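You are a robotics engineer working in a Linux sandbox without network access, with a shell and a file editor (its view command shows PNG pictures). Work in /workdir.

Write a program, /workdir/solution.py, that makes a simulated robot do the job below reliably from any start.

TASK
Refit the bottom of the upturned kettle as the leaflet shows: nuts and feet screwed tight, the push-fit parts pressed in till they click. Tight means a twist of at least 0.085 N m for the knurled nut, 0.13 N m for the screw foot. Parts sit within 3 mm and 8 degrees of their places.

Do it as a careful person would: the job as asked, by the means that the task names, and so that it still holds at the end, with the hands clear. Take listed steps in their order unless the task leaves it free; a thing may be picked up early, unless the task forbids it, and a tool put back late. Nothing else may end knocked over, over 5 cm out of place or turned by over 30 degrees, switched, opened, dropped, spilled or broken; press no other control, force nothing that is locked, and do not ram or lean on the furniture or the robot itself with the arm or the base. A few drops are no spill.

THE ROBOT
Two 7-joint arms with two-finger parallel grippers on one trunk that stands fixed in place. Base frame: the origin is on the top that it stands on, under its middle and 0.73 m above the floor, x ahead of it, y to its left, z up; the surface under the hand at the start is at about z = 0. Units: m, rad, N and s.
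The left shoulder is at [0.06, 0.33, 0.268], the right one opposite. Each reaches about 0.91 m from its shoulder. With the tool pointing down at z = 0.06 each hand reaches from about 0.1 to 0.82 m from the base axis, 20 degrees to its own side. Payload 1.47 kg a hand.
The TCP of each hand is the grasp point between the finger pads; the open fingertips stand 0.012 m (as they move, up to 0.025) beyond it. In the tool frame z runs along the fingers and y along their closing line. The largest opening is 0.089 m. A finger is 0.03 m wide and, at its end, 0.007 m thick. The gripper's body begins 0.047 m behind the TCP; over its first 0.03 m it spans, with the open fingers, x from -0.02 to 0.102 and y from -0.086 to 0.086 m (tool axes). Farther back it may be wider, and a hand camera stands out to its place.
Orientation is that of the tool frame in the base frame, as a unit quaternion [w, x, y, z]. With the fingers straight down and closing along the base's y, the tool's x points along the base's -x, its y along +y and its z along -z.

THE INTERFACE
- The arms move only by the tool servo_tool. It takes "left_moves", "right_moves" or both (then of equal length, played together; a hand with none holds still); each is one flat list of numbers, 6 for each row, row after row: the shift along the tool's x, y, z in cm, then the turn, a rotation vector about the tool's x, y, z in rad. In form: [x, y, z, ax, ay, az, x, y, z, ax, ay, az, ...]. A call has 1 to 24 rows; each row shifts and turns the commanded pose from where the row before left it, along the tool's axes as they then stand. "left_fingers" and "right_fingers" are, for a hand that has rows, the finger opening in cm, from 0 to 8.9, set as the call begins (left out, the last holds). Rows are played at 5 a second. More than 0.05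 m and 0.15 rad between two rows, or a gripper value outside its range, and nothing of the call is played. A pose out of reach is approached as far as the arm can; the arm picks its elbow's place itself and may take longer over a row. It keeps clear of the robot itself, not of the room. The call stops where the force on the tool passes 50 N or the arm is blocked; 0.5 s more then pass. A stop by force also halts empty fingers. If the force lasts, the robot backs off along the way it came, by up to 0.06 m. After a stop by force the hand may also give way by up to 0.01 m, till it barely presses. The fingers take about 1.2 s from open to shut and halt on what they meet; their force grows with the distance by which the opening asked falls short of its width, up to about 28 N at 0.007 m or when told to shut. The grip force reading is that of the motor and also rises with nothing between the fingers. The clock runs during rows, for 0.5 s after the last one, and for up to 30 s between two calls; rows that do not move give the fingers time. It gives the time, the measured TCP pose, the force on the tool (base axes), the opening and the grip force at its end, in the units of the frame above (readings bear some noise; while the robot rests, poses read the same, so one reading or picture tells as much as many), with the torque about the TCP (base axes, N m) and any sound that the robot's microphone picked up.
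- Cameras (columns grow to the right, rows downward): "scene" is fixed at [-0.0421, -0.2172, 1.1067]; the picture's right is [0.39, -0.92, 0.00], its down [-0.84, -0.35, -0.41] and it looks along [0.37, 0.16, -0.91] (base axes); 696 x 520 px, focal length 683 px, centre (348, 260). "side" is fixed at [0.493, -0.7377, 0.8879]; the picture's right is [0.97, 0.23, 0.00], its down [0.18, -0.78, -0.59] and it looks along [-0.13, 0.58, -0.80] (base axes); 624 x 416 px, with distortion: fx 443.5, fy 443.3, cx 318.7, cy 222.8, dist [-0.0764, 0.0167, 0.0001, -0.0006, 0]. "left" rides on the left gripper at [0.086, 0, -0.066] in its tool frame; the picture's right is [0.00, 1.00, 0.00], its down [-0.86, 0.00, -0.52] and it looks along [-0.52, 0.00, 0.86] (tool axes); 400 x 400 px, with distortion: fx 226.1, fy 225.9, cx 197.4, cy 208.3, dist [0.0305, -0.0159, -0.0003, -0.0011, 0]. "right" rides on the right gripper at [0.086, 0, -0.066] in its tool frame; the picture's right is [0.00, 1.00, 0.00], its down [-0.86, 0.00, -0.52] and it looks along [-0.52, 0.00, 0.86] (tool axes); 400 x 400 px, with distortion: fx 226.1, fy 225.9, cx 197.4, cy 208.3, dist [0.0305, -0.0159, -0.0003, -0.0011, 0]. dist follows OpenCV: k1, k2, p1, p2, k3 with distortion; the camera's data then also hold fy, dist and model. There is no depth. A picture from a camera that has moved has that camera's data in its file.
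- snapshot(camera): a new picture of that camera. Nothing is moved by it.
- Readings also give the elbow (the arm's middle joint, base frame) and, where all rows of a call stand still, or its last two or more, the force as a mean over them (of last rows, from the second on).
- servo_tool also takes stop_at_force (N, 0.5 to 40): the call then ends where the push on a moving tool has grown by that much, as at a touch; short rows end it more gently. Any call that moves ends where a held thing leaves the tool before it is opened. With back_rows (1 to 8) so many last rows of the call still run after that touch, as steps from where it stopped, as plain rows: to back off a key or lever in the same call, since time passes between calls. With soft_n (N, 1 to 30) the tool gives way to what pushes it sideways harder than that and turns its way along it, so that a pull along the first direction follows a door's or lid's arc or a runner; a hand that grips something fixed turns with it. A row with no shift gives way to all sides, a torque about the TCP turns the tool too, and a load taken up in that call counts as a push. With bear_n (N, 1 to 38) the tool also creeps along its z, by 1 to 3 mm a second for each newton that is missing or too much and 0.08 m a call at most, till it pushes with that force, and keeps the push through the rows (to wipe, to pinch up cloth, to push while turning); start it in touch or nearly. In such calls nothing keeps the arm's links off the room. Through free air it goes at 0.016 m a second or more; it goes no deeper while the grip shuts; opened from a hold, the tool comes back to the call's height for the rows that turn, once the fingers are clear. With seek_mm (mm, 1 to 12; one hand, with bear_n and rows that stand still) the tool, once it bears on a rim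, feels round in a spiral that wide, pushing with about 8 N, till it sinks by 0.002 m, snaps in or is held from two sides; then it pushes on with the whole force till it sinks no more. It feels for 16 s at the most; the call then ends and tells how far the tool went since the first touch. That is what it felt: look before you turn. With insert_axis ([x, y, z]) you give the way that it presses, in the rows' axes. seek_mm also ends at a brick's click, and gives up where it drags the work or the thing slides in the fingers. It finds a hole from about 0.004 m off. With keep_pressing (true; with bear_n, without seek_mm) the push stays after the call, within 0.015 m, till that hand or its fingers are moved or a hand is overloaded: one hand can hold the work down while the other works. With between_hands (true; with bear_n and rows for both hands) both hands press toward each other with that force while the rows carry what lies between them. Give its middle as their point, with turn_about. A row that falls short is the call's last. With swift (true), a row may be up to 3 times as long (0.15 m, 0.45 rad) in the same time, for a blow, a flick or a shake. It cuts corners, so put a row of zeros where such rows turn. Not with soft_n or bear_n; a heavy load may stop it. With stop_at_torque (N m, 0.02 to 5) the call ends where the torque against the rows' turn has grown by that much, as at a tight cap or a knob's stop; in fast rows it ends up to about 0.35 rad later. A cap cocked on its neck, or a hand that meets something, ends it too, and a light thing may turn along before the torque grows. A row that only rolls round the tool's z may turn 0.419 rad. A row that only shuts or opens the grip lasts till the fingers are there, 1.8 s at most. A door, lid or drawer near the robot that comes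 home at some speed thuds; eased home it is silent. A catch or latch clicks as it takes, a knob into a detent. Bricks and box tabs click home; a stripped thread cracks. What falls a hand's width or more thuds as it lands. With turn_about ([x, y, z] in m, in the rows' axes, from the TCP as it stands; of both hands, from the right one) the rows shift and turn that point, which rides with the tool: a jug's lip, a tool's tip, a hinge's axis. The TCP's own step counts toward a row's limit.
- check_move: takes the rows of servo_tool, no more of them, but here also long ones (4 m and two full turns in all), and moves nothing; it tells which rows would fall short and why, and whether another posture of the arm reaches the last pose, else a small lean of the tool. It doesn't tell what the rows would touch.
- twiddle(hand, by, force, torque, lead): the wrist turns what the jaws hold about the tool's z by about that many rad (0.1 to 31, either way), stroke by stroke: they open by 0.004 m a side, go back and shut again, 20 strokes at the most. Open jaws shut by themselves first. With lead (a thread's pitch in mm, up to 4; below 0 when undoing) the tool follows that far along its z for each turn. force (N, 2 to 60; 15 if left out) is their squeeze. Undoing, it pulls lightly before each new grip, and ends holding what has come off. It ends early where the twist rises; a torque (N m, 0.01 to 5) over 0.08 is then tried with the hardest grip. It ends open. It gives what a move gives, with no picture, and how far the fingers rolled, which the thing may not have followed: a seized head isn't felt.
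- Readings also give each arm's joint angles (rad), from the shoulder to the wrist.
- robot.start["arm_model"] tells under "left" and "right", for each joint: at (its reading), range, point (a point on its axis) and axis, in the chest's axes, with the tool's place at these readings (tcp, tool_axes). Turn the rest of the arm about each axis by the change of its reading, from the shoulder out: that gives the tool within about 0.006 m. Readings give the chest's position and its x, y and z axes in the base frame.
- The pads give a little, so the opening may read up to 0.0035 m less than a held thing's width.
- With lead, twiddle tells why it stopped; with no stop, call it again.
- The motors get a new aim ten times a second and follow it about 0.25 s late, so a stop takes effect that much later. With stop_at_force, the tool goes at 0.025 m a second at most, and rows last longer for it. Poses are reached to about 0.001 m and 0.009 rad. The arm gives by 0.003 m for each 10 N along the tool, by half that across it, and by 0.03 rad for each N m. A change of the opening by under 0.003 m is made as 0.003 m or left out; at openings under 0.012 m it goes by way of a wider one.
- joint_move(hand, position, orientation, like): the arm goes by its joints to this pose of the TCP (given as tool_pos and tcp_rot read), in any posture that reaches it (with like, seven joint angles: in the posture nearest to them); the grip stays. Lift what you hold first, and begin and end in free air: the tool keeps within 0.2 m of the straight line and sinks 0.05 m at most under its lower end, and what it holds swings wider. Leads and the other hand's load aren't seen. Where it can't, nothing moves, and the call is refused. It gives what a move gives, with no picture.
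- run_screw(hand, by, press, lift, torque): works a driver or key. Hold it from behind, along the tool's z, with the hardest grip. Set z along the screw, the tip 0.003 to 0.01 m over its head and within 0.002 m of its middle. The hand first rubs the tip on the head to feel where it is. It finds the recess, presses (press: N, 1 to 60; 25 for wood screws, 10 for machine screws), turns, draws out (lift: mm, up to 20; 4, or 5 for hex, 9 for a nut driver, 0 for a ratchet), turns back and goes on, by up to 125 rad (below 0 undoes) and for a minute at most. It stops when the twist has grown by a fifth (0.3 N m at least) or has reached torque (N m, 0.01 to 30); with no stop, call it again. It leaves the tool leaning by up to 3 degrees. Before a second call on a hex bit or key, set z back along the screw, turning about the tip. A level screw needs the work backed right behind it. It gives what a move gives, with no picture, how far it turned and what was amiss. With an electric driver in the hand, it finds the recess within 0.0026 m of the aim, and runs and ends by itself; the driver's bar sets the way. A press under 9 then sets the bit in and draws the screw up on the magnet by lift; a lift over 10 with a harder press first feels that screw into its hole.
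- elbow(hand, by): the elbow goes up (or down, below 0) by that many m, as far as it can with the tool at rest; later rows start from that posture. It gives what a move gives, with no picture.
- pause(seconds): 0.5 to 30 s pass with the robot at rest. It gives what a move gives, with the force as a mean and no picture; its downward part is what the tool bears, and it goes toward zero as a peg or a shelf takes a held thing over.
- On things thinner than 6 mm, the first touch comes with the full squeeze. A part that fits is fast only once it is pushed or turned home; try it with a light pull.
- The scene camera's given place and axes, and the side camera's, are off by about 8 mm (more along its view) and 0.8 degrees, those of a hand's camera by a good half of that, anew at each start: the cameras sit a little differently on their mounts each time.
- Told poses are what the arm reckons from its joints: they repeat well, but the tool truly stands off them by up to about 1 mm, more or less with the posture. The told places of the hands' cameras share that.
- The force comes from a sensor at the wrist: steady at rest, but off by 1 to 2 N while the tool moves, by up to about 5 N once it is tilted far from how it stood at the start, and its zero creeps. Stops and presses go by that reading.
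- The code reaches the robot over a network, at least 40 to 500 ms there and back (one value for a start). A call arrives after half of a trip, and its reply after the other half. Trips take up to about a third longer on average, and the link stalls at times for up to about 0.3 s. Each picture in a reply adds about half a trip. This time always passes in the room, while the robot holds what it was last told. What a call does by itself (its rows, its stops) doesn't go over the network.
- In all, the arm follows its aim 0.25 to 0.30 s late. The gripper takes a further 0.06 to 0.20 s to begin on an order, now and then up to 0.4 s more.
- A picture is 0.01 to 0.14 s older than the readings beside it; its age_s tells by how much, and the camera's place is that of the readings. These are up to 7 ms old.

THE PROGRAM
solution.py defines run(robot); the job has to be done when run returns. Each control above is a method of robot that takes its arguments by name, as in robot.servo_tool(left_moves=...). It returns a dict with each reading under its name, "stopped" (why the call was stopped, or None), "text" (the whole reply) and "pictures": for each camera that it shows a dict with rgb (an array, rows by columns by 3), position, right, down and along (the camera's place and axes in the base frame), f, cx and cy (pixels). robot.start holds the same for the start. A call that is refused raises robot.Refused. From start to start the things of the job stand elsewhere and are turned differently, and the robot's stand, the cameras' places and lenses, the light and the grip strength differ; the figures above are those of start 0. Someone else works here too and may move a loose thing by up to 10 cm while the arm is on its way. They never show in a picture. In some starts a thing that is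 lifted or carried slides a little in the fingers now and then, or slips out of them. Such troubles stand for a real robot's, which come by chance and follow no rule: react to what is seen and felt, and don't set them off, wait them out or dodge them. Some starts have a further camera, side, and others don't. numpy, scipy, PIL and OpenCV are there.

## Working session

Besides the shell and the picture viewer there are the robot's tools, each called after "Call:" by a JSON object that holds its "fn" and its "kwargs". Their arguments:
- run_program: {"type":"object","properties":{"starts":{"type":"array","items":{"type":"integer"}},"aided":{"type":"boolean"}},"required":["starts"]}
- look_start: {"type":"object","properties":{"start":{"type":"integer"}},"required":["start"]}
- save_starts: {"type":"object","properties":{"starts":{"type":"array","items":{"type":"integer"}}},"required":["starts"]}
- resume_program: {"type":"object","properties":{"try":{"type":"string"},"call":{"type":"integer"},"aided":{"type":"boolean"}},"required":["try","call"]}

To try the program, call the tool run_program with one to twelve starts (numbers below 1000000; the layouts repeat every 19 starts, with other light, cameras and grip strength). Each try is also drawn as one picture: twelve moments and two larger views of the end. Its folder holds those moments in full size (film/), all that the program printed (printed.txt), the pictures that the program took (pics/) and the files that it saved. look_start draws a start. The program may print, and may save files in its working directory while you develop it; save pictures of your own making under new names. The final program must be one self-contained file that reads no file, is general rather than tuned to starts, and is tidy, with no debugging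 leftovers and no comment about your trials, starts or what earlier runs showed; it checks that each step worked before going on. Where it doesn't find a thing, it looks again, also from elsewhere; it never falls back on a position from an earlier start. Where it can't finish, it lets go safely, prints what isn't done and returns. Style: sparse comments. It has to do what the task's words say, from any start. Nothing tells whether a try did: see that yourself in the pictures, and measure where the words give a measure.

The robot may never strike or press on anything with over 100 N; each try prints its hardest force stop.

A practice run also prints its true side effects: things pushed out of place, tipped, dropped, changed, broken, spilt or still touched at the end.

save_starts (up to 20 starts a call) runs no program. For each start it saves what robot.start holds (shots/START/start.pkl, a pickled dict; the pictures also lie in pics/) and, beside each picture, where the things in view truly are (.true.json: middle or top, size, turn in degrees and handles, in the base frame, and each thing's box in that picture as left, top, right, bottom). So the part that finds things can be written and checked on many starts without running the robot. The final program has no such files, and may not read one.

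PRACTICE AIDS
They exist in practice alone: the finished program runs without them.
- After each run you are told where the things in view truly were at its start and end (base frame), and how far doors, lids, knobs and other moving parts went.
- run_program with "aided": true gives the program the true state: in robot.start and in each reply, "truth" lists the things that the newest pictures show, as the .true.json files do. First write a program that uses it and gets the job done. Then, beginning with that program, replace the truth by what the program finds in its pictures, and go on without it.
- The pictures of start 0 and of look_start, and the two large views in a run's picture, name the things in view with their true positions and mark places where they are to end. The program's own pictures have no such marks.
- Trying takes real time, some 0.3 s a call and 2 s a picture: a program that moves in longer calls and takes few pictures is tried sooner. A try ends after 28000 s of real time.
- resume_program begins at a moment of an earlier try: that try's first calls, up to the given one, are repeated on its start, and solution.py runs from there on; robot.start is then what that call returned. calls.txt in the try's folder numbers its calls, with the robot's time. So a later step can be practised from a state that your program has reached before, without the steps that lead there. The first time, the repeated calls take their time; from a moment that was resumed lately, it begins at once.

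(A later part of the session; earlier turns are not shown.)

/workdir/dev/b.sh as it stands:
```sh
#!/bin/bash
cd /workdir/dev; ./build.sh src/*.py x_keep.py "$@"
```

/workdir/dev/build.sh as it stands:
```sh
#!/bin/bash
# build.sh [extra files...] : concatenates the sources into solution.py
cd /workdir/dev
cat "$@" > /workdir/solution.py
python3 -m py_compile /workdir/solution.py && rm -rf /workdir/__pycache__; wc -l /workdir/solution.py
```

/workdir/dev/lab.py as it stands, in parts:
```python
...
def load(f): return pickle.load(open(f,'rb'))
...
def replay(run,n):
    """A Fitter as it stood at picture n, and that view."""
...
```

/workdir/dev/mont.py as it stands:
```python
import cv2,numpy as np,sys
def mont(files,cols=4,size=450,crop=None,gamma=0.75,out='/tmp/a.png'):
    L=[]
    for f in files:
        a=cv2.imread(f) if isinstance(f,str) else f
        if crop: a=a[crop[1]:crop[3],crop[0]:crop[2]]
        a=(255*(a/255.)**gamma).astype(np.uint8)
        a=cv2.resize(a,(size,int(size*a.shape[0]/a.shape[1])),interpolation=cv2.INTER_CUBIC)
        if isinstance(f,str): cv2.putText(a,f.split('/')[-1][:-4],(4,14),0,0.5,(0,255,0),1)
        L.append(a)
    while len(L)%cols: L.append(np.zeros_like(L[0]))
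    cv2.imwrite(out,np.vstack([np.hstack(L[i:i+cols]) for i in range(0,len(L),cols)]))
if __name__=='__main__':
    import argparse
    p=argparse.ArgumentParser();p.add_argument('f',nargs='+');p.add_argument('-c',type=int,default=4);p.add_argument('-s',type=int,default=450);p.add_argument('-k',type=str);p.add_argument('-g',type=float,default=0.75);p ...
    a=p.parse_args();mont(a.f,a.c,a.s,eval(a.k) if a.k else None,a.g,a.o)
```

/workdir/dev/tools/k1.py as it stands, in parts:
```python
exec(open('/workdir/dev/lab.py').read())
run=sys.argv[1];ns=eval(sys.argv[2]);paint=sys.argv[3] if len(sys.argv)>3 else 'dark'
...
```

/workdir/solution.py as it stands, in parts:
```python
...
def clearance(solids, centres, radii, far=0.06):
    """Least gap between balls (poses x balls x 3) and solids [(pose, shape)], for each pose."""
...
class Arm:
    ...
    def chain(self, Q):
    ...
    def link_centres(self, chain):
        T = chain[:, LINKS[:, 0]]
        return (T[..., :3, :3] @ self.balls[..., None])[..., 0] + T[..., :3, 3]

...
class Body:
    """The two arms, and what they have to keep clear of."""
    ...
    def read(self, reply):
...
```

```bash
cd /workdir && grep -n -i "wall" dev/src/*.py | cut -c1-200; cat dev/src/h_scene.py
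```

```text
dev/src/f_find.py:166:def spot_walls(views, masks, leaflet):
dev/src/f_find.py:167:    """The feet of the walls behind and beside the leaflet, x pointing into them."""
dev/src/f_find.py:168:    walls = []
dev/src/f_find.py:183:        walls.append(max(found, key=lambda wall: wall[0]))
dev/src/f_find.py:184:    note("WALLS", [(round(float(s), 2), w[:2, 3].round(3), round(heading(w) / DEG, 1)) for s, w in walls])  # DEV
dev/src/f_find.py:185:    return [pose for strength, pose in walls if strength > 0.3]
dev/src/h_scene.py:38:        self.walls = []
dev/src/h_scene.py:89:        self.walls = spot_walls(views, [mask & ~view.shadow([(face, LEAFLET)], 6) for view, mask in zip(views, masks)], self.leaflet)
dev/src/h_scene.py:93:            *[(wall, shape(slab(1000, 4000, 0, 2000, 485 - extra))) for wall in self.walls]]
dev/src/h_scene.py:154:        for wall in self.walls:
dev/src/h_scene.py:155:            hidden |= carry(inv(wall), points)[..., 0] > -0.004
dev/src/i_grasp.py:84:def wall_grasps():
dev/src/i_grasp.py:85:    """Grasps on the wall of the upturned cover; near a screw hole they keep clear of its notch."""
dev/src/i_grasp.py:187:            return self.best_grasp(thing, wall_grasps() if thing.open_above else by_boss, self.arms)


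# ---------------------------------------------------------------- knowing the workplace

EYE_AXIS = np.array([-0.5176, 0.0, 0.8556])
ALIKE = {VENT: SPACER, FOOT: SPACER, PADDLE: RED_LINK}
LOW_THINGS = (at(), shape(slab(4000, 4000, -100, 34)))


def eye_pose(target, distance, yaw, tilt):
    """The tool pose from which the hand's camera looks at a target; at a tilt of 31 degrees it looks straight down."""
    T = at(*target, yaw) @ spin(y=tilt) @ DOWN
    return moved(T, -T[:3, :3] @ (EYE_AXIS * distance + CAMERA))


def family(thing):
    return ALIKE.get(thing.kind, thing.kind)


def confusable(one, other):
    """Whether two sightings are of the same thing."""
    small, large = sorted([one, other], key=lambda thing: max(thing.kind.extent))
    if family(one) is family(other):
        return size((one.middle - other.middle)[:2]) < 0.008 + 0.3 * max(large.kind.extent)
    return family(small).paint in large.kind.paints and clearance([large.solid], small.middle[None, None], 0.0)[0] < 0.004


class Scene(Body):
    """What is known of the room, the kettle and the parts, and the looking that keeps it up to date."""

    def __init__(self, robot):
        super().__init__(robot)
        self.kettle = None
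        self.leaflet = None
        self.sought = None
        self.refuted = []
        self.upset = set()
        self.walls = []
        self.loose = []
        self.fitted = []
        x, y = np.mgrid[0:0.8:0.02, -0.56:0.57:0.02]
        self.cells = np.c_[x.ravel(), y.ravel(), 0 * x.ravel()]
        self.seen = np.zeros(len(self.cells), bool)
        self.bare = np.zeros(len(self.cells), bool)

    def solids(self):
        return [(self.kettle, KETTLE_HULL), LOW_THINGS] + [thing.solid for thing in self.known(COVER)]

    def known(self, kind):
        return sorted([thing for thing in self.loose if thing.kind is kind], key=lambda thing: -thing.trust)

    def assembly(self):
        """The kettle's top with the parts fitted so far, as one shape."""
        kinds = [step.kind for step in self.fitted]
        covered = COVER in kinds
        shown = self.fitted[kinds.index(SWITCH_ARM):] if covered else self.fitted
        bodies = [step.kind.body + np.r_[step.seat[:2, 3], 0, 0, 0, step.seat[2, 3], step.seat[2, 3], 0] for step in shown[::-1]]
        return np.vstack(bodies + [KETTLE[[0, -3, -2, -1]] if covered else KETTLE])

    def arm_solids(self):
        out = []
        for arm in self.arms:
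            centres = arm.link_centres(arm.chain(arm.q[None]))[0] / MM
            out.append((at(), shape(*[disc(2 * r, max(z - r, 0), z + r, x, y) for (x, y, z), r in zip(centres, LINKS[:, 4])], disc(140, 0, 14, *arm.base[:2] / MM))))
        return out

    def view(self, arm, picture):
        view = View(picture, arm.lens, hand_solids(arm))
        view.arm, view.tool = arm, arm.pose
        view.robot = self.arm_solids() + [(self.other(arm).pose, shape(slab(150, 180, -160, 25, 35)))]
        view.held = [(arm.pose @ arm.held.pose, arm.held.kind.body)] if arm.held else []
        arm.last_view = view
        return view

    def look(self, arm):
        self.call("pause", seconds=0.5)
        reply = self.robot.snapshot(camera=arm.name)
        keep(self, arm, reply)  # DEV
        return self.view(arm, reply["pictures"][arm.name])

    def go(self, arm, goal, posture=None):
        self.park(self.other(arm))
        self.travel(arm, goal, posture)

    def map_room(self, views, margin):
        masks = [~view.shadow(view.screens + view.robot + [(self.kettle, KETTLE_BULK)], int(4 + margin / MM)) for view in views]
        self.leaflet = spot_leaflet(views[:4], masks[:4])
        face = self.leaflet @ LEAFLET_LEAN
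        self.walls = spot_walls(views, [mask & ~view.shadow([(face, LEAFLET)], 6) for view, mask in zip(views, masks)], self.leaflet)
        extra = margin / MM
        self.room = CAMERA_STAND + [
            (face, shape(slab(60, 436 + 2 * extra, 0, 308 + extra, 27 - extra))), (self.leaflet, shape(slab(140, 436, 0, 130, 140))),
            *[(wall, shape(slab(1000, 4000, 0, 2000, 485 - extra))) for wall in self.walls]]
        self.plan_parking()

    def get_bearings(self):
        """Finds the kettle and the room from where the hands stand, then learns where the cameras sit."""
        views = [self.view(arm, self.robot.start["pictures"][arm.name]) for arm in self.arms]
        for arm in self.arms:
            q = np.r_[arm.q[:6], wrap(arm.q[6] + 80 * DEG)]
            q[6] = np.clip(q[6], arm.low[6] + 0.1, arm.high[6] - 0.1)
            self.swing(arm, q, arm.pose @ inv(arm.tool(arm.q[None])[0]) @ arm.tool(q[None])[0])
            views.append(self.look(arm))
        fits = []
        for view in views[1], views[0], views[3], views[2]:
            fits.append(spot_kettle(view))
            if fits[-1][1] > 0.6:
                break
        pose, agree = max(fits, key=lambda fit: fit[1])
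        if agree < 0.3:
            raise Trouble("the kettle is not to be seen")
        self.kettle = at(*pose[:2, 3], KETTLE_TOP, heading(pose))
        self.map_room(views, 0.018)
        for arm in self.arms:
            views += self.calibrate(arm)
        for view in views:
            view.pose = view.told @ view.arm.lens
        self.map_room(views, 0.0)
        return views

    def calibrate(self, arm):
        views, fits, yaws = [], [], []
        for distance, tilt in [(0.19, 0), (0.19, 31), (0.19, 0), (0.24, 15), (0.2, 20), (0.2, 0), (0.21, 31), (0.22, 10)]:
            goals = [eye_pose(self.kettle[:3, 3], distance, yaw, tilt * DEG) for yaw in ROUND[::2]]
            Q, costs = self.postures(arm, goals)
            for yaw in yaws:
                costs += 2 * np.maximum(np.cos(ROUND[::2] - yaw) + 0.3, 0) ** 2
            costs[self.gaps(arm, Q)[1] < 0.018] = np.inf
            best = costs.argmin()
            if not np.isfinite(costs[best]):
                continue
            self.go(arm, goals[best], Q[best])
            view = self.look(arm)
            fit, agree = match_kettle(view, self.kettle, 0.028)
            note("CAL", arm.name, round(ROUND[::2][best] / DEG), (fit[:3, 3] / MM).round(1), round(heading(fit) / DEG, 1), round(agree, 2))  # DEV
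            if agree > 0.45:
                views.append(view)
                fits.append(fit)
                yaws.append(ROUND[::2][best])
            if len(views) >= 4:
                kettle, agree, lens = fit_lens(views, fits)
                note("LENS", arm.name, (lens[:3, 3] / MM).round(2), (turn_of(lens) / DEG).round(2), (kettle[:3, 3] / MM).round(2), round(heading(kettle) / DEG, 2), round(agree, 2))  # DEV
                if agree > 0.5:
                    self.kettle, arm.lens = kettle, lens
                    return views
        raise Trouble("the %s camera does not show the kettle well" % arm.name)

    def table_mask(self, view):
        """The pixels in which nothing hides the table."""
        standing = [(self.kettle, KETTLE_HULL), (self.leaflet @ LEAFLET_LEAN, LEAFLET), (self.leaflet, shape(slab(160, 430, 0, 2, 78)))]
        hidden = view.shadow(view.screens + view.robot + view.held, 5) | view.shadow(CAMERA_STAND + standing, 3)
        rows, columns = np.indices(hidden.shape)
        points = view.on_level(np.dstack([columns, rows]), 0).reshape(hidden.shape + (3,))
        for wall in self.walls:
            hidden |= carry(inv(wall), points)[..., 0] > -0.004
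        return ~hidden & (size(points - view.pose[:3, 3]) < 0.62)

    def well_seen(self, view, points):
        way = view.pose[:3, 3] - points
        return view.holds(view.project(points), 14) & (size(way) < 0.43) & (way[:, 2] > 0.66 * size(way))

    def in_reach(self, points):
        reach = np.minimum(*[size((points - arm.base)[:, :2]) for arm in self.arms])
        free = clearance(self.room + [(self.kettle, KETTLE_BULK)], (points * (1, 1, 0) + 0.005 * UP)[:, None], 0.0)
        return (reach > 0.085) & (reach < 0.72) & (points[:, 0] > -0.005) & (free > 0.004)

    def scan(self, view):
        """Brings the list of loose things up to date with a picture; returns the things that it shows."""
        clear = self.table_mask(view)
        if clear.mean() < 0.04:
            return []
        found = self.scan_cover(view, clear)
        clear &= ~view.shadow([thing.solid for thing in self.known(COVER)], 4)
        if clear.mean() < 0.02:
            return found
        evidence = Evidence(view, clear)
        bare = np.float32(evidence.filled < -0.5)
        pixels, shown = view.project(self.cells), self.well_seen(view, self.cells)
        shown &= sample(cv2.erode(np.float32(clear), np.ones((7, 7))), pixels) > 0.5
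        self.seen |= shown
        self.bare[shown] = sample(cv2.blur(bare, (11, 11)), pixels[shown]) > 0.85

        def gone(thing):
            """Whether bare table shows in its place, or this picture should show it better than the one that did."""
            spots, distance = view.project(thing.filling()), size(thing.middle - view.pose[:3, 3])
            if thing.kind is COVER or distance > 0.45:
                return False
            open_share, bare_share = (np.mean(sample(mask, spots) * view.holds(spots, 8)) for mask in (np.float32(clear), bare))
            return bare_share > 0.7 or open_share > 0.99 and thing.trust < 0.45 * min(1, 0.2 / distance)

        covers = [thing.solid for thing in self.known(COVER)]
        earlier = [thing for thing in self.loose if not gone(thing) and (thing.kind is COVER or clearance(covers, thing.middle[None, None], 0.0)[0] > 0)]
        for thing in evidence.things(self.sought):
            distance = size(thing.middle - view.pose[:3, 3])
            thing.trust *= min(1, 0.2 / distance)
            thing.evidence = [evidence] if distance < CLOSE else []
            thing.doubtful = thing.trust < 0.16
            if thing.doubtful and (thing.kind is not self.sought or any(size(thing.middle - place) < 0.015 for place in self.refuted)):
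                continue
            if not self.in_reach(thing.middle[None])[0]:
                continue
            same = [old for old in earlier if confusable(old, thing)]
            plain = thing.trust > 0.4 or thing.trust > 0.22 and all(old.kind is thing.kind for old in same)
            if thing.evidence and plain or all(thing.weight > old.weight for old in same):
                earlier = [old for old in earlier if old not in same]
                found.append(thing)
        self.loose = earlier + [thing for thing in found if thing not in earlier]
        note("scan", [(t.kind.name, (t.middle / MM).round().tolist(), round(float(t.trust), 2)) for t in found])  # DEV
        return found

    def scan_cover(self, view, clear):
        if any(step.kind is COVER for step in self.fitted) or any(arm.held and arm.held.kind is COVER for arm in self.arms):
            return []

        def share_shown(pose):
            rim = view.project(carry(pose, np.c_[0.07 * np.cos(ROUND), 0.07 * np.sin(ROUND), 0.035 + 0 * ROUND]))
            return np.mean(sample(np.float32(clear), rim) * view.holds(rim))

        pose, agree = spot_cover(view, clear)
        cover = Thing(COVER, pose, agree * share_shown(pose) * (agree > 0.5))
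        if self.sought is COVER:
            fallen, trust = spot_fallen_cover(view, [old.pose for old in self.known(COVER)] + leaning_guesses(view, clear))
            if trust > agree * (cover.trust > 0.15):
                cover = Thing(COVER, fallen, trust)
        cover.expected = True
        for old in self.known(COVER):
            if cover.trust > 0.35 or cover.trust > old.trust or (share_shown(old.pose) > 0.55 and apart(old.pose, cover.pose) > 0.02):
                self.loose.remove(old)
        if cover.trust < 0.15 or self.known(COVER):
            return []
        self.loose.append(cover)
        return [cover]

    def survey(self, enough, distance=0.3, near=None):
        """Looks at the table, or at the part of it near a given place, the largest unseen piece first."""
        wanted = self.in_reach(self.cells)
        worth = wanted * (1.0 if near is None else np.interp(size((self.cells - near)[:, :2]), (0.04, 0.13, 0.17), (6, 1, 0)))
        if not worth.any():
            return
        plans = []
        for arm in self.arms:
            targets = self.cells[self.random.choice(len(worth), 110, p=worth / worth.sum())]
            goals = [eye_pose(target, distance, self.random.uniform(0, 2 * np.pi), self.random.choice([10, 31]) * DEG) for target in targets]
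            Q, costs = self.postures(arm, goals)
            costs[self.gaps(arm, Q)[1] < 0.025] = np.inf
            for goal, q, cost in zip(goals, Q, costs):
                if cost < 3:
                    view = copy.copy(arm.last_view)
                    view.pose = goal @ inv(view.tool) @ view.pose
                    view.screens = [(goal, view.screens[0][1])]
                    shown = wanted & self.well_seen(view, self.cells)
                    shown[shown] = view.sees(self.cells[shown] + 0.003 * UP, self.room[:3] + [(self.kettle, KETTLE_HULL)])
                    plans.append((arm, goal, q, cost, shown))
        last = None
        while plans and not enough():
            gains = [worth[shown & ~self.seen].sum() * (1 if arm is last else 0.6) / (1 + 0.3 * cost) for arm, _, _, cost, shown in plans]
            last, goal, q, _, shown = plans.pop(int(np.argmax(gains)))
            note("SURVEY", last.name, (shown & ~self.seen).sum(), "left", (wanted & ~self.seen).sum(), len(plans))  # DEV
            if worth[shown & ~self.seen].sum() < 4:
                break
            try:
                self.go(last, goal, q)
            except Trouble:
                continue
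            self.scan(self.look(last))
            worth = worth * np.where(shown, 0.4, 1)

    def look_round(self, thing):
        """Goes to where a thing shows from another side."""
        eyes = [evidence.view.pose[:3, 3] for evidence in thing.evidence] + thing.eyes
        options, from_above = [], thing.kind in self.upset and not any(steep(eye, thing) for eye in eyes)
        for arm in [thing.evidence[-1].view.arm] if thing.evidence else self.arms:
            goals = np.array([eye_pose(thing.middle, distance, yaw, tilt * DEG) for yaw in ROUND[::2]
                              for distance, tilt in ((0.165, 0), (0.175, 20), (0.185, 31), (0.19, 45), (0.19, -12))])
            Q, costs = self.postures(arm, goals, 0.04)
            costs[self.hand_gap(arm, goals, 0.04) < 0.01] = np.inf
            for goal, q, cost in zip(goals, Q, costs):
                eye = carry(goal, CAMERA)
                if np.isfinite(cost) and not blocked(KETTLE_HULL, carry(inv(self.kettle), thing.middle[None]), carry(inv(self.kettle), eye))[0]:
                    cost += sum(40 * max(0.13 - size(eye - other), 0) for other in eyes) + 9 * (from_above and not steep(eye, thing))
                    options.append((cost, arm, goal, q))
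        if not options:
            self.dismiss(thing)
            raise Trouble("no good view of the %s" % thing.kind.name)
        _, arm, goal, q = min(options, key=lambda option: option[0])
        thing.eyes.append(carry(goal, CAMERA))
        self.fingers(arm, 0.04)
        self.go(arm, goal, q)
        return arm

    def dismiss(self, thing):
        self.loose = [old for old in self.loose if old is not thing]
        self.refuted.append(thing.middle)

    def check_alike(self, kind):
        """Looks closely at what may have been mistaken for something else from afar."""
        alike = [thing for thing in self.loose if ALIKE.get(kind, kind) is family(thing) and not thing.measured]
        needed = [step.kind for step in STEPS[len(self.fitted):]]
        for thing in sorted(alike, key=lambda thing: (needed.count(thing.kind) - len(self.known(thing.kind)), thing.trust)):
            if not self.known(kind) and thing in self.loose:
                self.examine(self.look_round(thing), thing)

    def find(self, kind, near=None):
        for distance, place in [(0.23, near)] * (near is not None) + [(0.3, None), (0.3, None), (0.2, None)]:
            if place is None:
                self.check_alike(kind)
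            if not self.known(kind):
                self.sought, self.seen[:] = kind, False
                self.survey(lambda: self.known(kind), max(distance, 0.3 * (kind is COVER)), place)
        if not self.known(kind):
            raise Lost("no %s is to be seen" % kind.name)
        return self.known(kind)[0]

    def examine(self, arm, thing):
        """Takes a close look at a thing; returns it as it is now, or None where it is no longer there."""
        view = self.look(arm)
        found = [new for new in self.scan(view) if family(new) is family(thing)]
        new = min(found, key=lambda new: size(new.middle - thing.middle), default=None)
        if new is None or size(new.middle - thing.middle) > 0.012 + 0.3 * max(thing.kind.extent):
            if thing in self.loose and thing.misses < 2 and new is None:
                thing.misses += 1
                thing.doubtful = not thing.measured
                return thing
            self.dismiss(thing)
            return None
        self.loose = [old for old in self.loose if old is not thing or old is new]
        if new.kind is COVER:
            new.pose = sharpen([view], COVER, new.pose, 0.0015)
        elif new.evidence:
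            others = [old.solid for old in self.loose if old is not new and old.kind is not COVER]
            new.propped = clearance(others, new.filling()[None], 0.0)[0] < 1.5 * MM
            if size(new.middle - thing.middle) < 0.014:
                new.evidence = [old for old in thing.evidence if old.view.arm is arm and apart(old.view.pose, view.pose) > 0.04][-2:] + new.evidence
                new.rivals += [thing] * thing.expected
            decide(new, thing.kind in self.upset and not thing.expected)
        new.measured = True
        return new if new.kind is thing.kind else None

    def track_kettle(self, view, span=0.004):
        """Measures the kettle anew, since it is loose in its cradle."""
        body = self.assembly()
        pose = search([view], body, self.kettle, grid(FLAT, (span, 0.001), (span, 0.001), (8 * span, 0.016)), view.held, every=2)
        pose, agree, _ = refine([view], body, pose, others=view.held)
        note("kettle", (pose[:2, 3] / MM).round(2), round(heading(pose) / DEG, 2), round(agree, 2))  # DEV
        if agree > 0.33:
            self.kettle = pose
        elif span < 0.01:
            self.track_kettle(view, 0.012)
        else:
            raise Trouble("the kettle is not where it was")
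```

```bash
cd /workdir && cat > dev/x_legs2.py <<'E'
_swing = Body.swing
def swing(self, arm, q, pose, halvings=2):
    q0, t0, ok = arm.q, self.reply['time_s'], None
    try:
        ok = _swing(self, arm, q, pose, halvings)
        return ok
    finally:
        with open('legs.pkl', 'ab') as f:
            pickle.dump(dict(hand=arm.name, q0=q0, like=np.array(q), q1=arm.q, pose=pose, t0=t0, t1=self.reply['time_s'], halvings=halvings, ok=ok, stopped=self.reply['stopped'], n=getattr(self, 'n', 0), call=getattr(self, 'calls', 0), opening=arm.opening), f)
Body.swing = swing
E
dev/b.sh x_legs2.py; python3 -m py_compile solution.py && tail -50 solution.py | head -30
```

```text
2598 /workdir/solution.py
        print("Stopped:", trouble)
    try:
        fitter.recover()
        for arm in fitter.arms:
            fitter.park(arm)
    except faults as trouble:
        print("While clearing the hands:", trouble)
    left = [step.kind.name for step in STEPS if step not in fitter.fitted]
    print("Tightened to (N m):", ", ".join(fitter.twists) or "nothing")
    print("Not done: " + ", ".join(left) if left else "All parts are fitted.")
    report(fitter)  # DEV


import pickle, time, zlib
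T0 = time.time(); DEVB = [None]; LOG = []
def note(*a):
    b = DEVB[0]
    line = '%7.1f %4d ' % (b.reply['time_s'], getattr(b, 'calls', 0)) if b else ''
    line += ' '.join(str(x) for x in a).replace('np.float64', '').replace('np.float32', '')
    LOG.append(line); open('log.txt', 'a').write(line + '\n')
def watch(b): DEVB[0] = b; pickle.dump(b.robot.start['arm_model'], open('model.pkl', 'wb'))
def called(b, control, a):
    b.calls = getattr(b, 'calls', 0) + 1
    r = b.reply; h = a.get('hand') or ('left' if 'left_moves' in a else 'right' if 'right_moves' in a else getattr(b, 'lasthand', 'left')); b.lasthand = h
    arm = b.arms[h == 'right']
    open('calls_dev.txt', 'a').write('%7.1f %4d %s %s p %s w %.1f g %.1f F %s M %s %s | %s | %s\n' % (r['time_s'], b.calls, control[:5], h[0], (arm.pose[:3, 3] * 1000).round(1), r[h + '_gripper_width'] * 1000, r[h + '_gripper_force'], arm.force, arm.torque,
        {k: (len(v) // 6 if k.endswith('moves') else round(v, 2)) for k, v in a.items() if k not in ('hand', 'position', 'orientation', 'like')}, r['stopped'], r.get('heard')))
    if r.get('heard') and 'snap' not in str(r['heard']): note('HEARD', r['heard'])
    if r['stopped'] and ('stop_at_force' not in a and 'stop_at_torque' not in a or 'its limit' in r['stopped']): note('STOPPED', r['stopped'], arm.q.round(3).tolist(), np.round(a.get('like', 0), 3).tolist())
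def keep(b, arm, reply, tag=''):
```

Call:
{"fn": "run_program", "kwargs": {"starts": [204,205,223,224,242,261]}}

```text
start 204: the program ran to its end; ended at 2756 s after 1442 calls; force stops 0; side effects: none; picture: runs/083_start204/film.png
truly, at the start (base frame, m): thermal cut-out middle [0.542, 0.242, 0.007], turned 29.0 degrees; kettle control middle [0.415, 0.12, 0.015], turned 57.0 degrees; ceramic spacer middle [0.548, -0.078, 0.007], turned -73.0 degrees; ceramic spacer middle [0.6, -0.188, 0.007], turned -110.0 degrees; steam pipe middle [0.345, 0.166, 0.013], turned -102.0 degrees; coupler seal middle [0.214, -0.042, 0.006], turned -25.0 degrees; bottom cover middle [0.283, -0.444, 0.022], turned 151.0 degrees; knurled nut middle [0.451, 0.272, 0.006], turned -164.0 degrees; knurled nut middle [0.343, 0.315, 0.006], turned 43.0 degrees; red link middle [0.514, 0.121, 0.006], turned -45.0 degrees; blue link middle [0.228, 0.367, 0.006], turned 13.0 degrees; pilot light middle [0.401, 0.056, 0.006], turned -38.0 degrees; switch arm middle [0.392, -0.277, 0.005], turned -32.0 degrees; switch paddle middle [0.191, 0.034, 0.006], turned 159.0 degrees; screw foot middle [0.262, -0.102, 0.007], turned -175.0 degrees; screw foot middle [0.529, -0.032, 0.007], turned 27.0 degrees
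truly, at the end (base frame, m): kettle control middle [0.405, -0.07, 0.182], turned 90.0 degrees; steam pipe middle [0.385, -0.101, 0.167], turned -115.0 degrees; coupler seal middle [0.406, -0.07, 0.177], turned -139.0 degrees; bottom cover middle [0.406, -0.07, 0.177], turned -90.0 degrees; knurled nut middle [0.371, -0.07, 0.177], turned -22.0 degrees; red link middle [0.391, -0.04, 0.166], turned 90.0 degrees; blue link middle [0.421, -0.04, 0.166], turned 91.0 degrees; pilot light middle [0.426, -0.1, 0.166], turned 53.0 degrees; switch arm middle [0.405, -0.134, 0.167], turned -91.0 degrees; switch paddle middle [0.405, -0.16, 0.179], turned -91.0 degrees; screw foot middle [0.458, -0.1, 0.197], turned -149.0 degrees; screw foot middle [0.406, -0.009, 0.197], turned -139.0 degrees; screw foot middle [0.353, -0.1, 0.197], turned 30.0 degrees; vent cap middle [0.378, -0.103, 0.193], turned 85.0 degrees
Setback: stopped (left hand): the held thing left the tool; the commanded pose is now the measured one
Setback: the pilot light slipped out
Setback: the pilot light slipped out
Setback: stopped (right hand): the held thing left the tool; the commanded pose is now the measured one
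Setback: the switch arm slipped out
Setback: the bottom cover slipped out
Setback: the bottom cover slipped out
Tightened to (N m): knurled nut 0.15, knurled nut 0.18, screw foot 0.22, screw foot 0.23, screw foot 0.28
All parts are fitted.
sim 2756 real 3013 cpu 319 seeks 1
 1802.9  985 HEARD thud

start 205: the program ran to its end; ended at 2097 s after 1381 calls; force stops 0; side effects: none; picture: runs/083_start205/film.png
truly, at the start (base frame, m): thermal cut-out middle [0.542, 0.269, 0.007], turned 100.0 degrees; kettle control middle [0.489, 0.092, 0.015], turned 110.0 degrees; ceramic spacer middle [0.354, 0.355, 0.007], turned -163.0 degrees; ceramic spacer middle [0.589, -0.178, 0.007], turned -105.0 degrees; steam pipe middle [0.386, 0.386, 0.013], turned -156.0 degrees; coupler seal middle [0.203, -0.276, 0.006], turned -75.0 degrees; bottom cover middle [0.477, -0.369, 0.022], turned 62.0 degrees; knurled nut middle [0.573, -0.097, 0.006], turned -89.0 degrees; knurled nut middle [0.304, 0.253, 0.006], turned 142.0 degrees; red link middle [0.227, 0.019, 0.006], turned 4.0 degrees; blue link middle [0.556, 0.159, 0.006], turned 111.0 degrees; pilot light middle [0.311, -0.1, 0.006], turned -20.0 degrees; switch arm middle [0.152, 0.075, 0.005], turned -148.0 degrees; switch paddle middle [0.566, 0.064, 0.006], turned -126.0 degrees; screw foot middle [0.259, -0.278, 0.007], turned -152.0 degrees; screw foot middle [0.633, -0.198, 0.007], turned -107.0 degrees
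truly, at the end (base frame, m): thermal cut-out middle [0.456, -0.07, 0.161], turned 67.0 degrees; kettle control middle [0.456, -0.069, 0.182], turned 89.0 degrees; ceramic spacer middle [0.492, -0.07, 0.161], turned 126.0 degrees; ceramic spacer middle [0.421, -0.069, 0.161], turned -117.0 degrees; steam pipe middle [0.435, -0.1, 0.167], turned 98.0 degrees; coupler seal middle [0.456, -0.069, 0.177], turned -62.0 degrees; bottom cover middle [0.456, -0.069, 0.177], turned -91.0 degrees; knurled nut middle [0.491, -0.07, 0.177], turned 98.0 degrees; red link middle [0.441, -0.039, 0.166], turned -88.0 degrees; blue link middle [0.471, -0.04, 0.166], turned 92.0 degrees; pilot light middle [0.477, -0.101, 0.166], turned 39.0 degrees; switch arm middle [0.456, -0.133, 0.167], turned -89.0 degrees; switch paddle middle [0.456, -0.159, 0.179], turned 93.0 degrees; screw foot middle [0.509, -0.1, 0.197], turned -128.0 degrees; screw foot middle [0.457, -0.008, 0.197], turned -85.0 degrees; screw foot middle [0.403, -0.099, 0.197], turned -107.0 degrees
Setback: the fingers did not close on the ceramic spacer
Tightened to (N m): knurled nut 0.15, knurled nut 0.18, screw foot 0.27, screw foot 0.25, screw foot 0.23
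All parts are fitted.
sim 2097 real 2475 cpu 236 seeks 2

start 223: the program ran to its end; ended at 2066 s after 1302 calls; force stops 0; side effects: none; picture: runs/083_start223/film.png
truly, at the start (base frame, m): thermal cut-out middle [0.542, 0.242, 0.007], turned 29.0 degrees; kettle control middle [0.415, 0.12, 0.015], turned 57.0 degrees; ceramic spacer middle [0.548, -0.078, 0.007], turned -73.0 degrees; ceramic spacer middle [0.6, -0.188, 0.007], turned -110.0 degrees; steam pipe middle [0.345, 0.166, 0.013], turned -102.0 degrees; coupler seal middle [0.214, -0.042, 0.006], turned -25.0 degrees; bottom cover middle [0.283, -0.444, 0.022], turned 151.0 degrees; knurled nut middle [0.451, 0.272, 0.006], turned -164.0 degrees; knurled nut middle [0.343, 0.315, 0.006], turned 43.0 degrees; red link middle [0.514, 0.121, 0.006], turned -45.0 degrees; blue link middle [0.228, 0.367, 0.006], turned 13.0 degrees; pilot light middle [0.401, 0.056, 0.006], turned -38.0 degrees; switch arm middle [0.392, -0.277, 0.005], turned -32.0 degrees; switch paddle middle [0.191, 0.034, 0.006], turned 159.0 degrees; screw foot middle [0.262, -0.102, 0.007], turned -174.0 degrees; screw foot middle [0.529, -0.032, 0.007], turned 27.0 degrees
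truly, at the end (base frame, m): thermal cut-out middle [0.405, -0.069, 0.161], turned -16.0 degrees; kettle control middle [0.406, -0.068, 0.182], turned 90.0 degrees; ceramic spacer middle [0.37, -0.069, 0.161], turned -57.0 degrees; ceramic spacer middle [0.44, -0.069, 0.161], turned -98.0 degrees; steam pipe middle [0.384, -0.099, 0.167], turned -130.0 degrees; coupler seal middle [0.406, -0.069, 0.177], turned -77.0 degrees; bottom cover middle [0.406, -0.068, 0.177], turned -90.0 degrees; knurled nut middle [0.37, -0.069, 0.177], turned 180.0 degrees; knurled nut middle [0.44, -0.069, 0.177], turned 18.0 degrees; blue link middle [0.42, -0.039, 0.166], turned 90.0 degrees; switch arm middle [0.405, -0.133, 0.167], turned -89.0 degrees; switch paddle middle [0.406, -0.159, 0.179], turned -90.0 degrees; screw foot middle [0.405, -0.008, 0.197], turned 108.0 degrees; screw foot middle [0.458, -0.099, 0.197], turned 19.0 degrees; screw foot middle [0.352, -0.099, 0.197], turned -5.0 degrees; vent cap middle [0.378, -0.101, 0.193], turned 101.0 degrees
Tightened to (N m): knurled nut 0.22, knurled nut 0.19, screw foot 0.23, screw foot 0.30, screw foot 0.29
All parts are fitted.
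sim 2066 real 2464 cpu 271 seeks 2

start 224: the program ran to its end; ended at 2121 s after 1313 calls; force stops 0; side effects: none; picture: runs/083_start224/film.png
truly, at the start (base frame, m): thermal cut-out middle [0.542, 0.269, 0.007], turned 100.0 degrees; kettle control middle [0.489, 0.092, 0.015], turned 110.0 degrees; ceramic spacer middle [0.354, 0.355, 0.007], turned -163.0 degrees; ceramic spacer middle [0.589, -0.178, 0.007], turned -105.0 degrees; steam pipe middle [0.386, 0.386, 0.013], turned -156.0 degrees; coupler seal middle [0.203, -0.276, 0.006], turned -75.0 degrees; bottom cover middle [0.477, -0.369, 0.022], turned 62.0 degrees; knurled nut middle [0.573, -0.097, 0.006], turned -89.0 degrees; knurled nut middle [0.304, 0.253, 0.006], turned 142.0 degrees; red link middle [0.227, 0.019, 0.006], turned 4.0 degrees; blue link middle [0.556, 0.159, 0.006], turned 111.0 degrees; pilot light middle [0.311, -0.1, 0.006], turned -20.0 degrees; switch arm middle [0.152, 0.075, 0.005], turned -148.0 degrees; switch paddle middle [0.566, 0.064, 0.006], turned -126.0 degrees; screw foot middle [0.259, -0.278, 0.007], turned -152.0 degrees; screw foot middle [0.633, -0.198, 0.007], turned -107.0 degrees
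truly, at the end (base frame, m): thermal cut-out middle [0.455, -0.068, 0.161], turned 56.0 degrees; kettle control middle [0.455, -0.068, 0.182], turned -90.0 degrees; steam pipe middle [0.434, -0.099, 0.167], turned 113.0 degrees; coupler seal middle [0.455, -0.069, 0.177], turned 43.0 degrees; bottom cover middle [0.455, -0.068, 0.177], turned -90.0 degrees; knurled nut middle [0.49, -0.068, 0.177], turned 39.0 degrees; red link middle [0.44, -0.038, 0.166], turned 89.0 degrees; blue link middle [0.47, -0.038, 0.166], turned -90.0 degrees; pilot light middle [0.476, -0.1, 0.166], turned -75.0 degrees; switch arm middle [0.455, -0.132, 0.167], turned -90.0 degrees; switch paddle middle [0.455, -0.158, 0.179], turned 180.0 degrees; screw foot middle [0.402, -0.099, 0.197], turned -145.0 degrees; screw foot middle [0.507, -0.099, 0.197], turned -97.0 degrees; screw foot middle [0.455, -0.007, 0.197], turned 180.0 degrees; vent cap middle [0.427, -0.101, 0.193], turned -47.0 degrees
Setback: the kettle control has slid in the fingers
Tightened to (N m): knurled nut 0.18, knurled nut 0.16, screw foot 0.25, screw foot 0.27, screw foot 0.23
All parts are fitted.
sim 2121 real 2452 cpu 224 seeks 2

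start 242: the program ran to its end; ended at 2091 s after 1278 calls; force stops 0; side effects: none; picture: runs/083_start242/film.png
truly, at the start (base frame, m): thermal cut-out middle [0.542, 0.242, 0.007], turned 29.0 degrees; kettle control middle [0.415, 0.12, 0.015], turned 57.0 degrees; ceramic spacer middle [0.548, -0.078, 0.007], turned -73.0 degrees; ceramic spacer middle [0.6, -0.188, 0.007], turned -110.0 degrees; steam pipe middle [0.345, 0.166, 0.013], turned -102.0 degrees; coupler seal middle [0.214, -0.042, 0.006], turned -25.0 degrees; bottom cover middle [0.283, -0.444, 0.022], turned 151.0 degrees; knurled nut middle [0.451, 0.272, 0.006], turned -164.0 degrees; knurled nut middle [0.343, 0.315, 0.006], turned 43.0 degrees; red link middle [0.514, 0.121, 0.006], turned -45.0 degrees; blue link middle [0.228, 0.367, 0.006], turned 13.0 degrees; pilot light middle [0.401, 0.056, 0.006], turned -38.0 degrees; switch arm middle [0.392, -0.277, 0.005], turned -32.0 degrees; switch paddle middle [0.191, 0.034, 0.006], turned 159.0 degrees; screw foot middle [0.262, -0.102, 0.007], turned -175.0 degrees; screw foot middle [0.529, -0.032, 0.007], turned 27.0 degrees
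truly, at the end (base frame, m): thermal cut-out middle [0.405, -0.069, 0.161], turned -3.0 degrees; kettle control middle [0.405, -0.068, 0.182], turned 90.0 degrees; ceramic spacer middle [0.439, -0.069, 0.161], turned -79.0 degrees; ceramic spacer middle [0.37, -0.069, 0.161], turned -123.0 degrees; steam pipe middle [0.384, -0.1, 0.167], turned -130.0 degrees; coupler seal middle [0.406, -0.068, 0.177], turned -138.0 degrees; bottom cover middle [0.406, -0.068, 0.177], turned -90.0 degrees; knurled nut middle [0.44, -0.068, 0.177], turned 137.0 degrees; knurled nut middle [0.37, -0.069, 0.177], turned 23.0 degrees; red link middle [0.389, -0.039, 0.166], turned 90.0 degrees; blue link middle [0.419, -0.039, 0.166], turned -90.0 degrees; pilot light middle [0.427, -0.1, 0.166], turned -16.0 degrees; switch arm middle [0.405, -0.133, 0.167], turned -89.0 degrees; switch paddle middle [0.406, -0.159, 0.179], turned 91.0 degrees; screw foot middle [0.458, -0.099, 0.197], turned 168.0 degrees; screw foot middle [0.404, -0.008, 0.197], turned 68.0 degrees
Tightened to (N m): knurled nut 0.18, knurled nut 0.25, screw foot 0.21, screw foot 0.22, screw foot 0.26
All parts are fitted.
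sim 2091 real 2432 cpu 240 seeks 1

start 261: the program ran to its end; ended at 2374 s after 1492 calls; force stops 0; side effects: none; picture: runs/083_start261/film.png
truly, at the start (base frame, m): thermal cut-out middle [0.542, 0.242, 0.007], turned 29.0 degrees; kettle control middle [0.415, 0.12, 0.015], turned 57.0 degrees; ceramic spacer middle [0.548, -0.078, 0.007], turned -73.0 degrees; ceramic spacer middle [0.6, -0.188, 0.007], turned -110.0 degrees; steam pipe middle [0.345, 0.166, 0.013], turned -102.0 degrees; coupler seal middle [0.214, -0.042, 0.006], turned -25.0 degrees; bottom cover middle [0.283, -0.444, 0.022], turned 151.0 degrees; knurled nut middle [0.451, 0.272, 0.006], turned -164.0 degrees; knurled nut middle [0.343, 0.315, 0.006], turned 43.0 degrees; red link middle [0.514, 0.121, 0.006], turned -45.0 degrees; blue link middle [0.228, 0.367, 0.006], turned 13.0 degrees; pilot light middle [0.401, 0.056, 0.006], turned -38.0 degrees; switch arm middle [0.392, -0.277, 0.005], turned -32.0 degrees; switch paddle middle [0.191, 0.034, 0.006], turned 159.0 degrees; screw foot middle [0.262, -0.102, 0.007], turned -175.0 degrees; screw foot middle [0.529, -0.032, 0.007], turned 27.0 degrees
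truly, at the end (base frame, m): thermal cut-out middle [0.407, -0.071, 0.161], turned -1.0 degrees; kettle control middle [0.407, -0.07, 0.182], turned 89.0 degrees; ceramic spacer middle [0.372, -0.071, 0.161], turned -96.0 degrees; steam pipe middle [0.386, -0.102, 0.167], turned -116.0 degrees; coupler seal middle [0.407, -0.071, 0.177], turned -85.0 degrees; bottom cover middle [0.407, -0.07, 0.177], turned -90.0 degrees; knurled nut middle [0.371, -0.07, 0.177], turned 167.0 degrees; knurled nut middle [0.441, -0.071, 0.177], turned 6.0 degrees; red link middle [0.392, -0.041, 0.166], turned 90.0 degrees; pilot light middle [0.427, -0.101, 0.166], turned -105.0 degrees; switch arm middle [0.406, -0.135, 0.167], turned -90.0 degrees; switch paddle middle [0.406, -0.161, 0.179], turned -89.0 degrees; screw foot middle [0.407, -0.01, 0.197], turned -162.0 degrees; screw foot middle [0.459, -0.101, 0.197], turned 84.0 degrees; screw foot middle [0.353, -0.101, 0.197], turned 18.0 degrees; vent cap middle [0.379, -0.103, 0.193], turned 140.0 degrees
Setback: the vent cap does not go onto its seat
Setback: the fingers did not close on the vent cap
Tightened to (N m): knurled nut 0.15, knurled nut 0.18, screw foot 0.24, screw foot 0.22, screw foot 0.24
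All parts are fitted.
sim 2374 real 2843 cpu 325 seeks 3
```

```bash
cd /workdir && cp dev/final_v3.py solution.py
grep -l STOPPED runs/083_*/log.txt; cat > /tmp/legs2.py <<'E'
exec(open('/workdir/dev/lab.py').read())
def legs(run):
    out=[]
    with open(f'/workdir/runs/{run}/legs.pkl','rb') as f:
        while True:
            try: out.append(pickle.load(f))
            except EOFError: return out
rows=[]
for s in (204,205,223,224,242,261):
    run=f'083_start{s}'; L=legs(run); b,_=replay(run,30)
    print(run,len(L),'halved',sum(l['halvings']<2 for l in L),'notok',sum(not l['ok'] for l in L))
    for l in L:
        if l['n']<12: continue
        arm=b.arms[l['hand']=='right']; sh=np.linspace(0,1,30)[:,None]
        def g(q1):
            links=arm.link_centres(arm.chain(l['q0']+(q1-l['q0'])*sh)); return clearance(b.room,links[:,5:],arm.radii[5:]).min()
        rows.append((s,l['call'],np.abs(l['q1']-l['like']).max(),g(l['like']),g(l['q1']),l))
d=np.array([r[2:5] for r in rows])
print(np.percentile(d[:,0],[50,90,99,99.9,100]));print(np.percentile(d[:,1],[0,.1,1,10]));print(np.percentile(d[:,2],[0,.1,1,10]))
for i in np.argsort(-d[:,0])[:14]:
    r=rows[i];l=r[5];print(r[0],r[1],l['hand'][0],d[i],l['halvings'],'\n   ',l['q0'],'\n   ',l['like'],'\n   ',l['q1'])
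print('closest')
for i in np.argsort(d[:,2])[:6]:
    r=rows[i];l=r[5];print(r[0],r[1],l['hand'][0],d[i],l['halvings'],'\n   ',l['q0'],'\n   ',l['like'],'\n   ',l['q1'])
E
python3 /tmp/legs2.py
```

```text
runs/083_start204/log.txt
runs/083_start223/log.txt
runs/083_start224/log.txt
runs/083_start261/log.txt
083_start204 176 halved 2 notok 2
083_start205 149 halved 0 notok 0
083_start223 154 halved 4 notok 0
083_start224 146 halved 0 notok 0
083_start242 139 halved 0 notok 0
083_start261 181 halved 4 notok 0
[0.022 0.092 0.236 0.425 0.839]
[0.048 0.049 0.056 0.06 ]
[0.048 0.049 0.056 0.06 ]
204 985 r [0.839 0.06  0.06 ] 2 
    [-0.632  0.044  0.312  1.84  -0.016  1.26  -1.983] 
    [-0.044  0.463  0.     1.876 -0.288  1.272 -0.421] 
    [-0.351  0.101  0.182  2.016 -0.241  1.086 -1.26 ]
223 371 r [0.34 0.06 0.06] 2 
    [ 0.935 -0.192 -0.637  1.967 -0.119  1.335 -1.405] 
    [ 0.403 -0.006 -0.4    2.572 -0.68   0.523 -1.416] 
    [ 0.738 -0.009 -0.74   2.574 -0.684  0.518 -1.419]
242 455 l [0.287 0.06  0.06 ] 2 
    [ 0.517 -0.18  -0.253  1.998 -0.045  1.312  0.62 ] 
    [0.146 0.018 0.    2.51  0.    0.614 0.669] 
    [ 0.433  0.017 -0.286  2.513  0.003  0.611  0.663]
223 1034 r [0.284 0.06  0.06 ] 2 
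    [ 0.401 -0.007  0.349  1.934 -0.003  1.218  0.857] 
    [-0.048  0.002  0.466  1.74  -0.001  1.4    0.716] 
    [ 0.236  0.005  0.185  1.735 -0.003  1.405  0.716]
205 1003 r [0.277 0.06  0.06 ] 2 
    [1.203 0.178 0.    2.3   0.012 0.665 2.218] 
    [ 0.491 -0.015 -0.026  1.605 -0.     1.552  1.849] 
    [ 0.768 -0.016 -0.298  1.604 -0.003  1.552  1.85 ]
224 961 r [0.276 0.06  0.06 ] 2 
    [ 1.208  0.176 -0.003  2.306  0.     0.658  2.22 ] 
    [ 0.494 -0.016 -0.028  1.605 -0.     1.552  1.85 ] 
    [ 0.77  -0.014 -0.304  1.602 -0.003  1.555  1.847]
204 1229 l [0.268 0.06  0.06 ] 2 
    [ 1.112  0.246  0.023  2.204 -0.009  0.688 -1.211] 
    [ 1.407  0.01  -0.169  1.862  0.002  1.27  -1.072] 
    [ 1.14   0.012  0.099  1.857  0.     1.274 -1.066]
224 476 l [0.241 0.06  0.06 ] 2 
    [ 0.616 -0.145  0.138  1.997  0.019  1.288  0.222] 
    [-0.025 -0.002  0.     2.475  0.     0.671 -0.031] 
    [ 0.216  0.    -0.241  2.47  -0.002  0.677 -0.03 ]
224 485 l [0.238 0.06  0.06 ] 2 
    [ 0.213 -0.002 -0.237  2.473 -0.003  0.672 -0.021] 
    [-0.025  0.003  0.     2.483 -0.     0.655 -0.025] 
    [ 0.213  0.003 -0.237  2.48  -0.002  0.66  -0.021]
204 349 r [0.233 0.06  0.06 ] 2 
    [ 0.005 -0.452  0.     1.354 -0.002  2.197 -0.281] 
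    [ 1.064  0.068 -0.167  1.492  0.011  1.582 -0.711] 
    [ 0.843  0.073  0.066  1.484 -0.005  1.588 -0.698]
224 1029 r [0.229 0.06  0.06 ] 2 
    [ 0.117 -0.162  0.122  1.925  0.016  1.382  1.564] 
    [ 0.586 -0.015  0.     1.918 -0.004  1.238 -0.463] 
    [ 0.358 -0.014  0.229  1.916 -0.003  1.241 -0.464]
205 1073 r [0.227 0.06  0.06 ] 2 
    [-0.014 -0.168  0.232  1.925  0.044  1.384  1.546] 
    [ 0.581 -0.015  0.     1.92   0.     1.237 -0.47 ] 
    [ 0.354 -0.017  0.225  1.922  0.003  1.236 -0.473]
224 235 l [0.224 0.06  0.06 ] 2 
    [ 0.719  0.267  0.017  1.637 -0.003  1.244  2.311] 
    [ 1.039 -0.05  -0.078  1.751 -0.004  1.44   2.127] 
    [ 0.815 -0.051  0.141  1.751  0.005  1.443  2.121]
224 207 l [0.223 0.06  0.06 ] 2 
    [ 0.258  0.037 -0.038  2.456  0.003  0.649  1.274] 
    [ 0.516 -0.005 -0.221  1.852 -0.001  1.295  2.042] 
    [ 0.293 -0.005  0.     1.85   0.     1.297  2.035]
closest
261 1279 r [0.024 0.048 0.048] 2 
    [ 0.246  0.686 -0.002  1.484 -0.148  1.475 -0.25 ] 
    [ 0.585  0.759 -0.4    1.475 -0.46   1.709  2.392] 
    [ 0.604  0.761 -0.424  1.48  -0.45   1.702  2.386]
261 1269 r [0.005 0.05  0.049] 2 
    [ 0.208  0.466  0.017  1.772 -0.08   1.107 -0.258] 
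    [ 0.252  0.688  0.     1.483 -0.161  1.472 -0.267] 
    [ 0.255  0.691 -0.002  1.478 -0.161  1.475 -0.271]
224 936 l [0.042 0.055 0.055] 2 
    [ 0.878 -0.386 -0.068  2.246 -0.028  1.274 -0.274] 
    [ 1.186 -0.179  0.     2.619  0.036  0.909  0.114] 
    [ 1.145 -0.18   0.042  2.62   0.047  0.909  0.108]
224 935 l [0.029 0.054 0.055] 2 
    [ 0.693  0.288  0.115  1.611 -0.035  1.239 -0.768] 
    [ 0.907 -0.381 -0.095  2.242 -0.037  1.279 -0.264] 
    [ 0.878 -0.386 -0.068  2.246 -0.028  1.274 -0.274]
242 357 l [0.038 0.053 0.055] 2 
    [ 0.024 -0.452 -0.01   1.353 -0.007  2.197 -1.492] 
    [ 0.834 -0.37  -0.137  2.005 -0.049  1.504  0.049] 
    [ 0.796 -0.372 -0.101  2.007 -0.042  1.501  0.042]
261 265 l [0.007 0.055 0.055] 2 
    [-0.112 -0.162  0.019  2.679  0.014  0.632  2.009] 
    [ 0.584 -0.159 -0.183  2.046 -0.03   1.252  1.226] 
    [ 0.578 -0.157 -0.176  2.044 -0.031  1.253  1.227]
```

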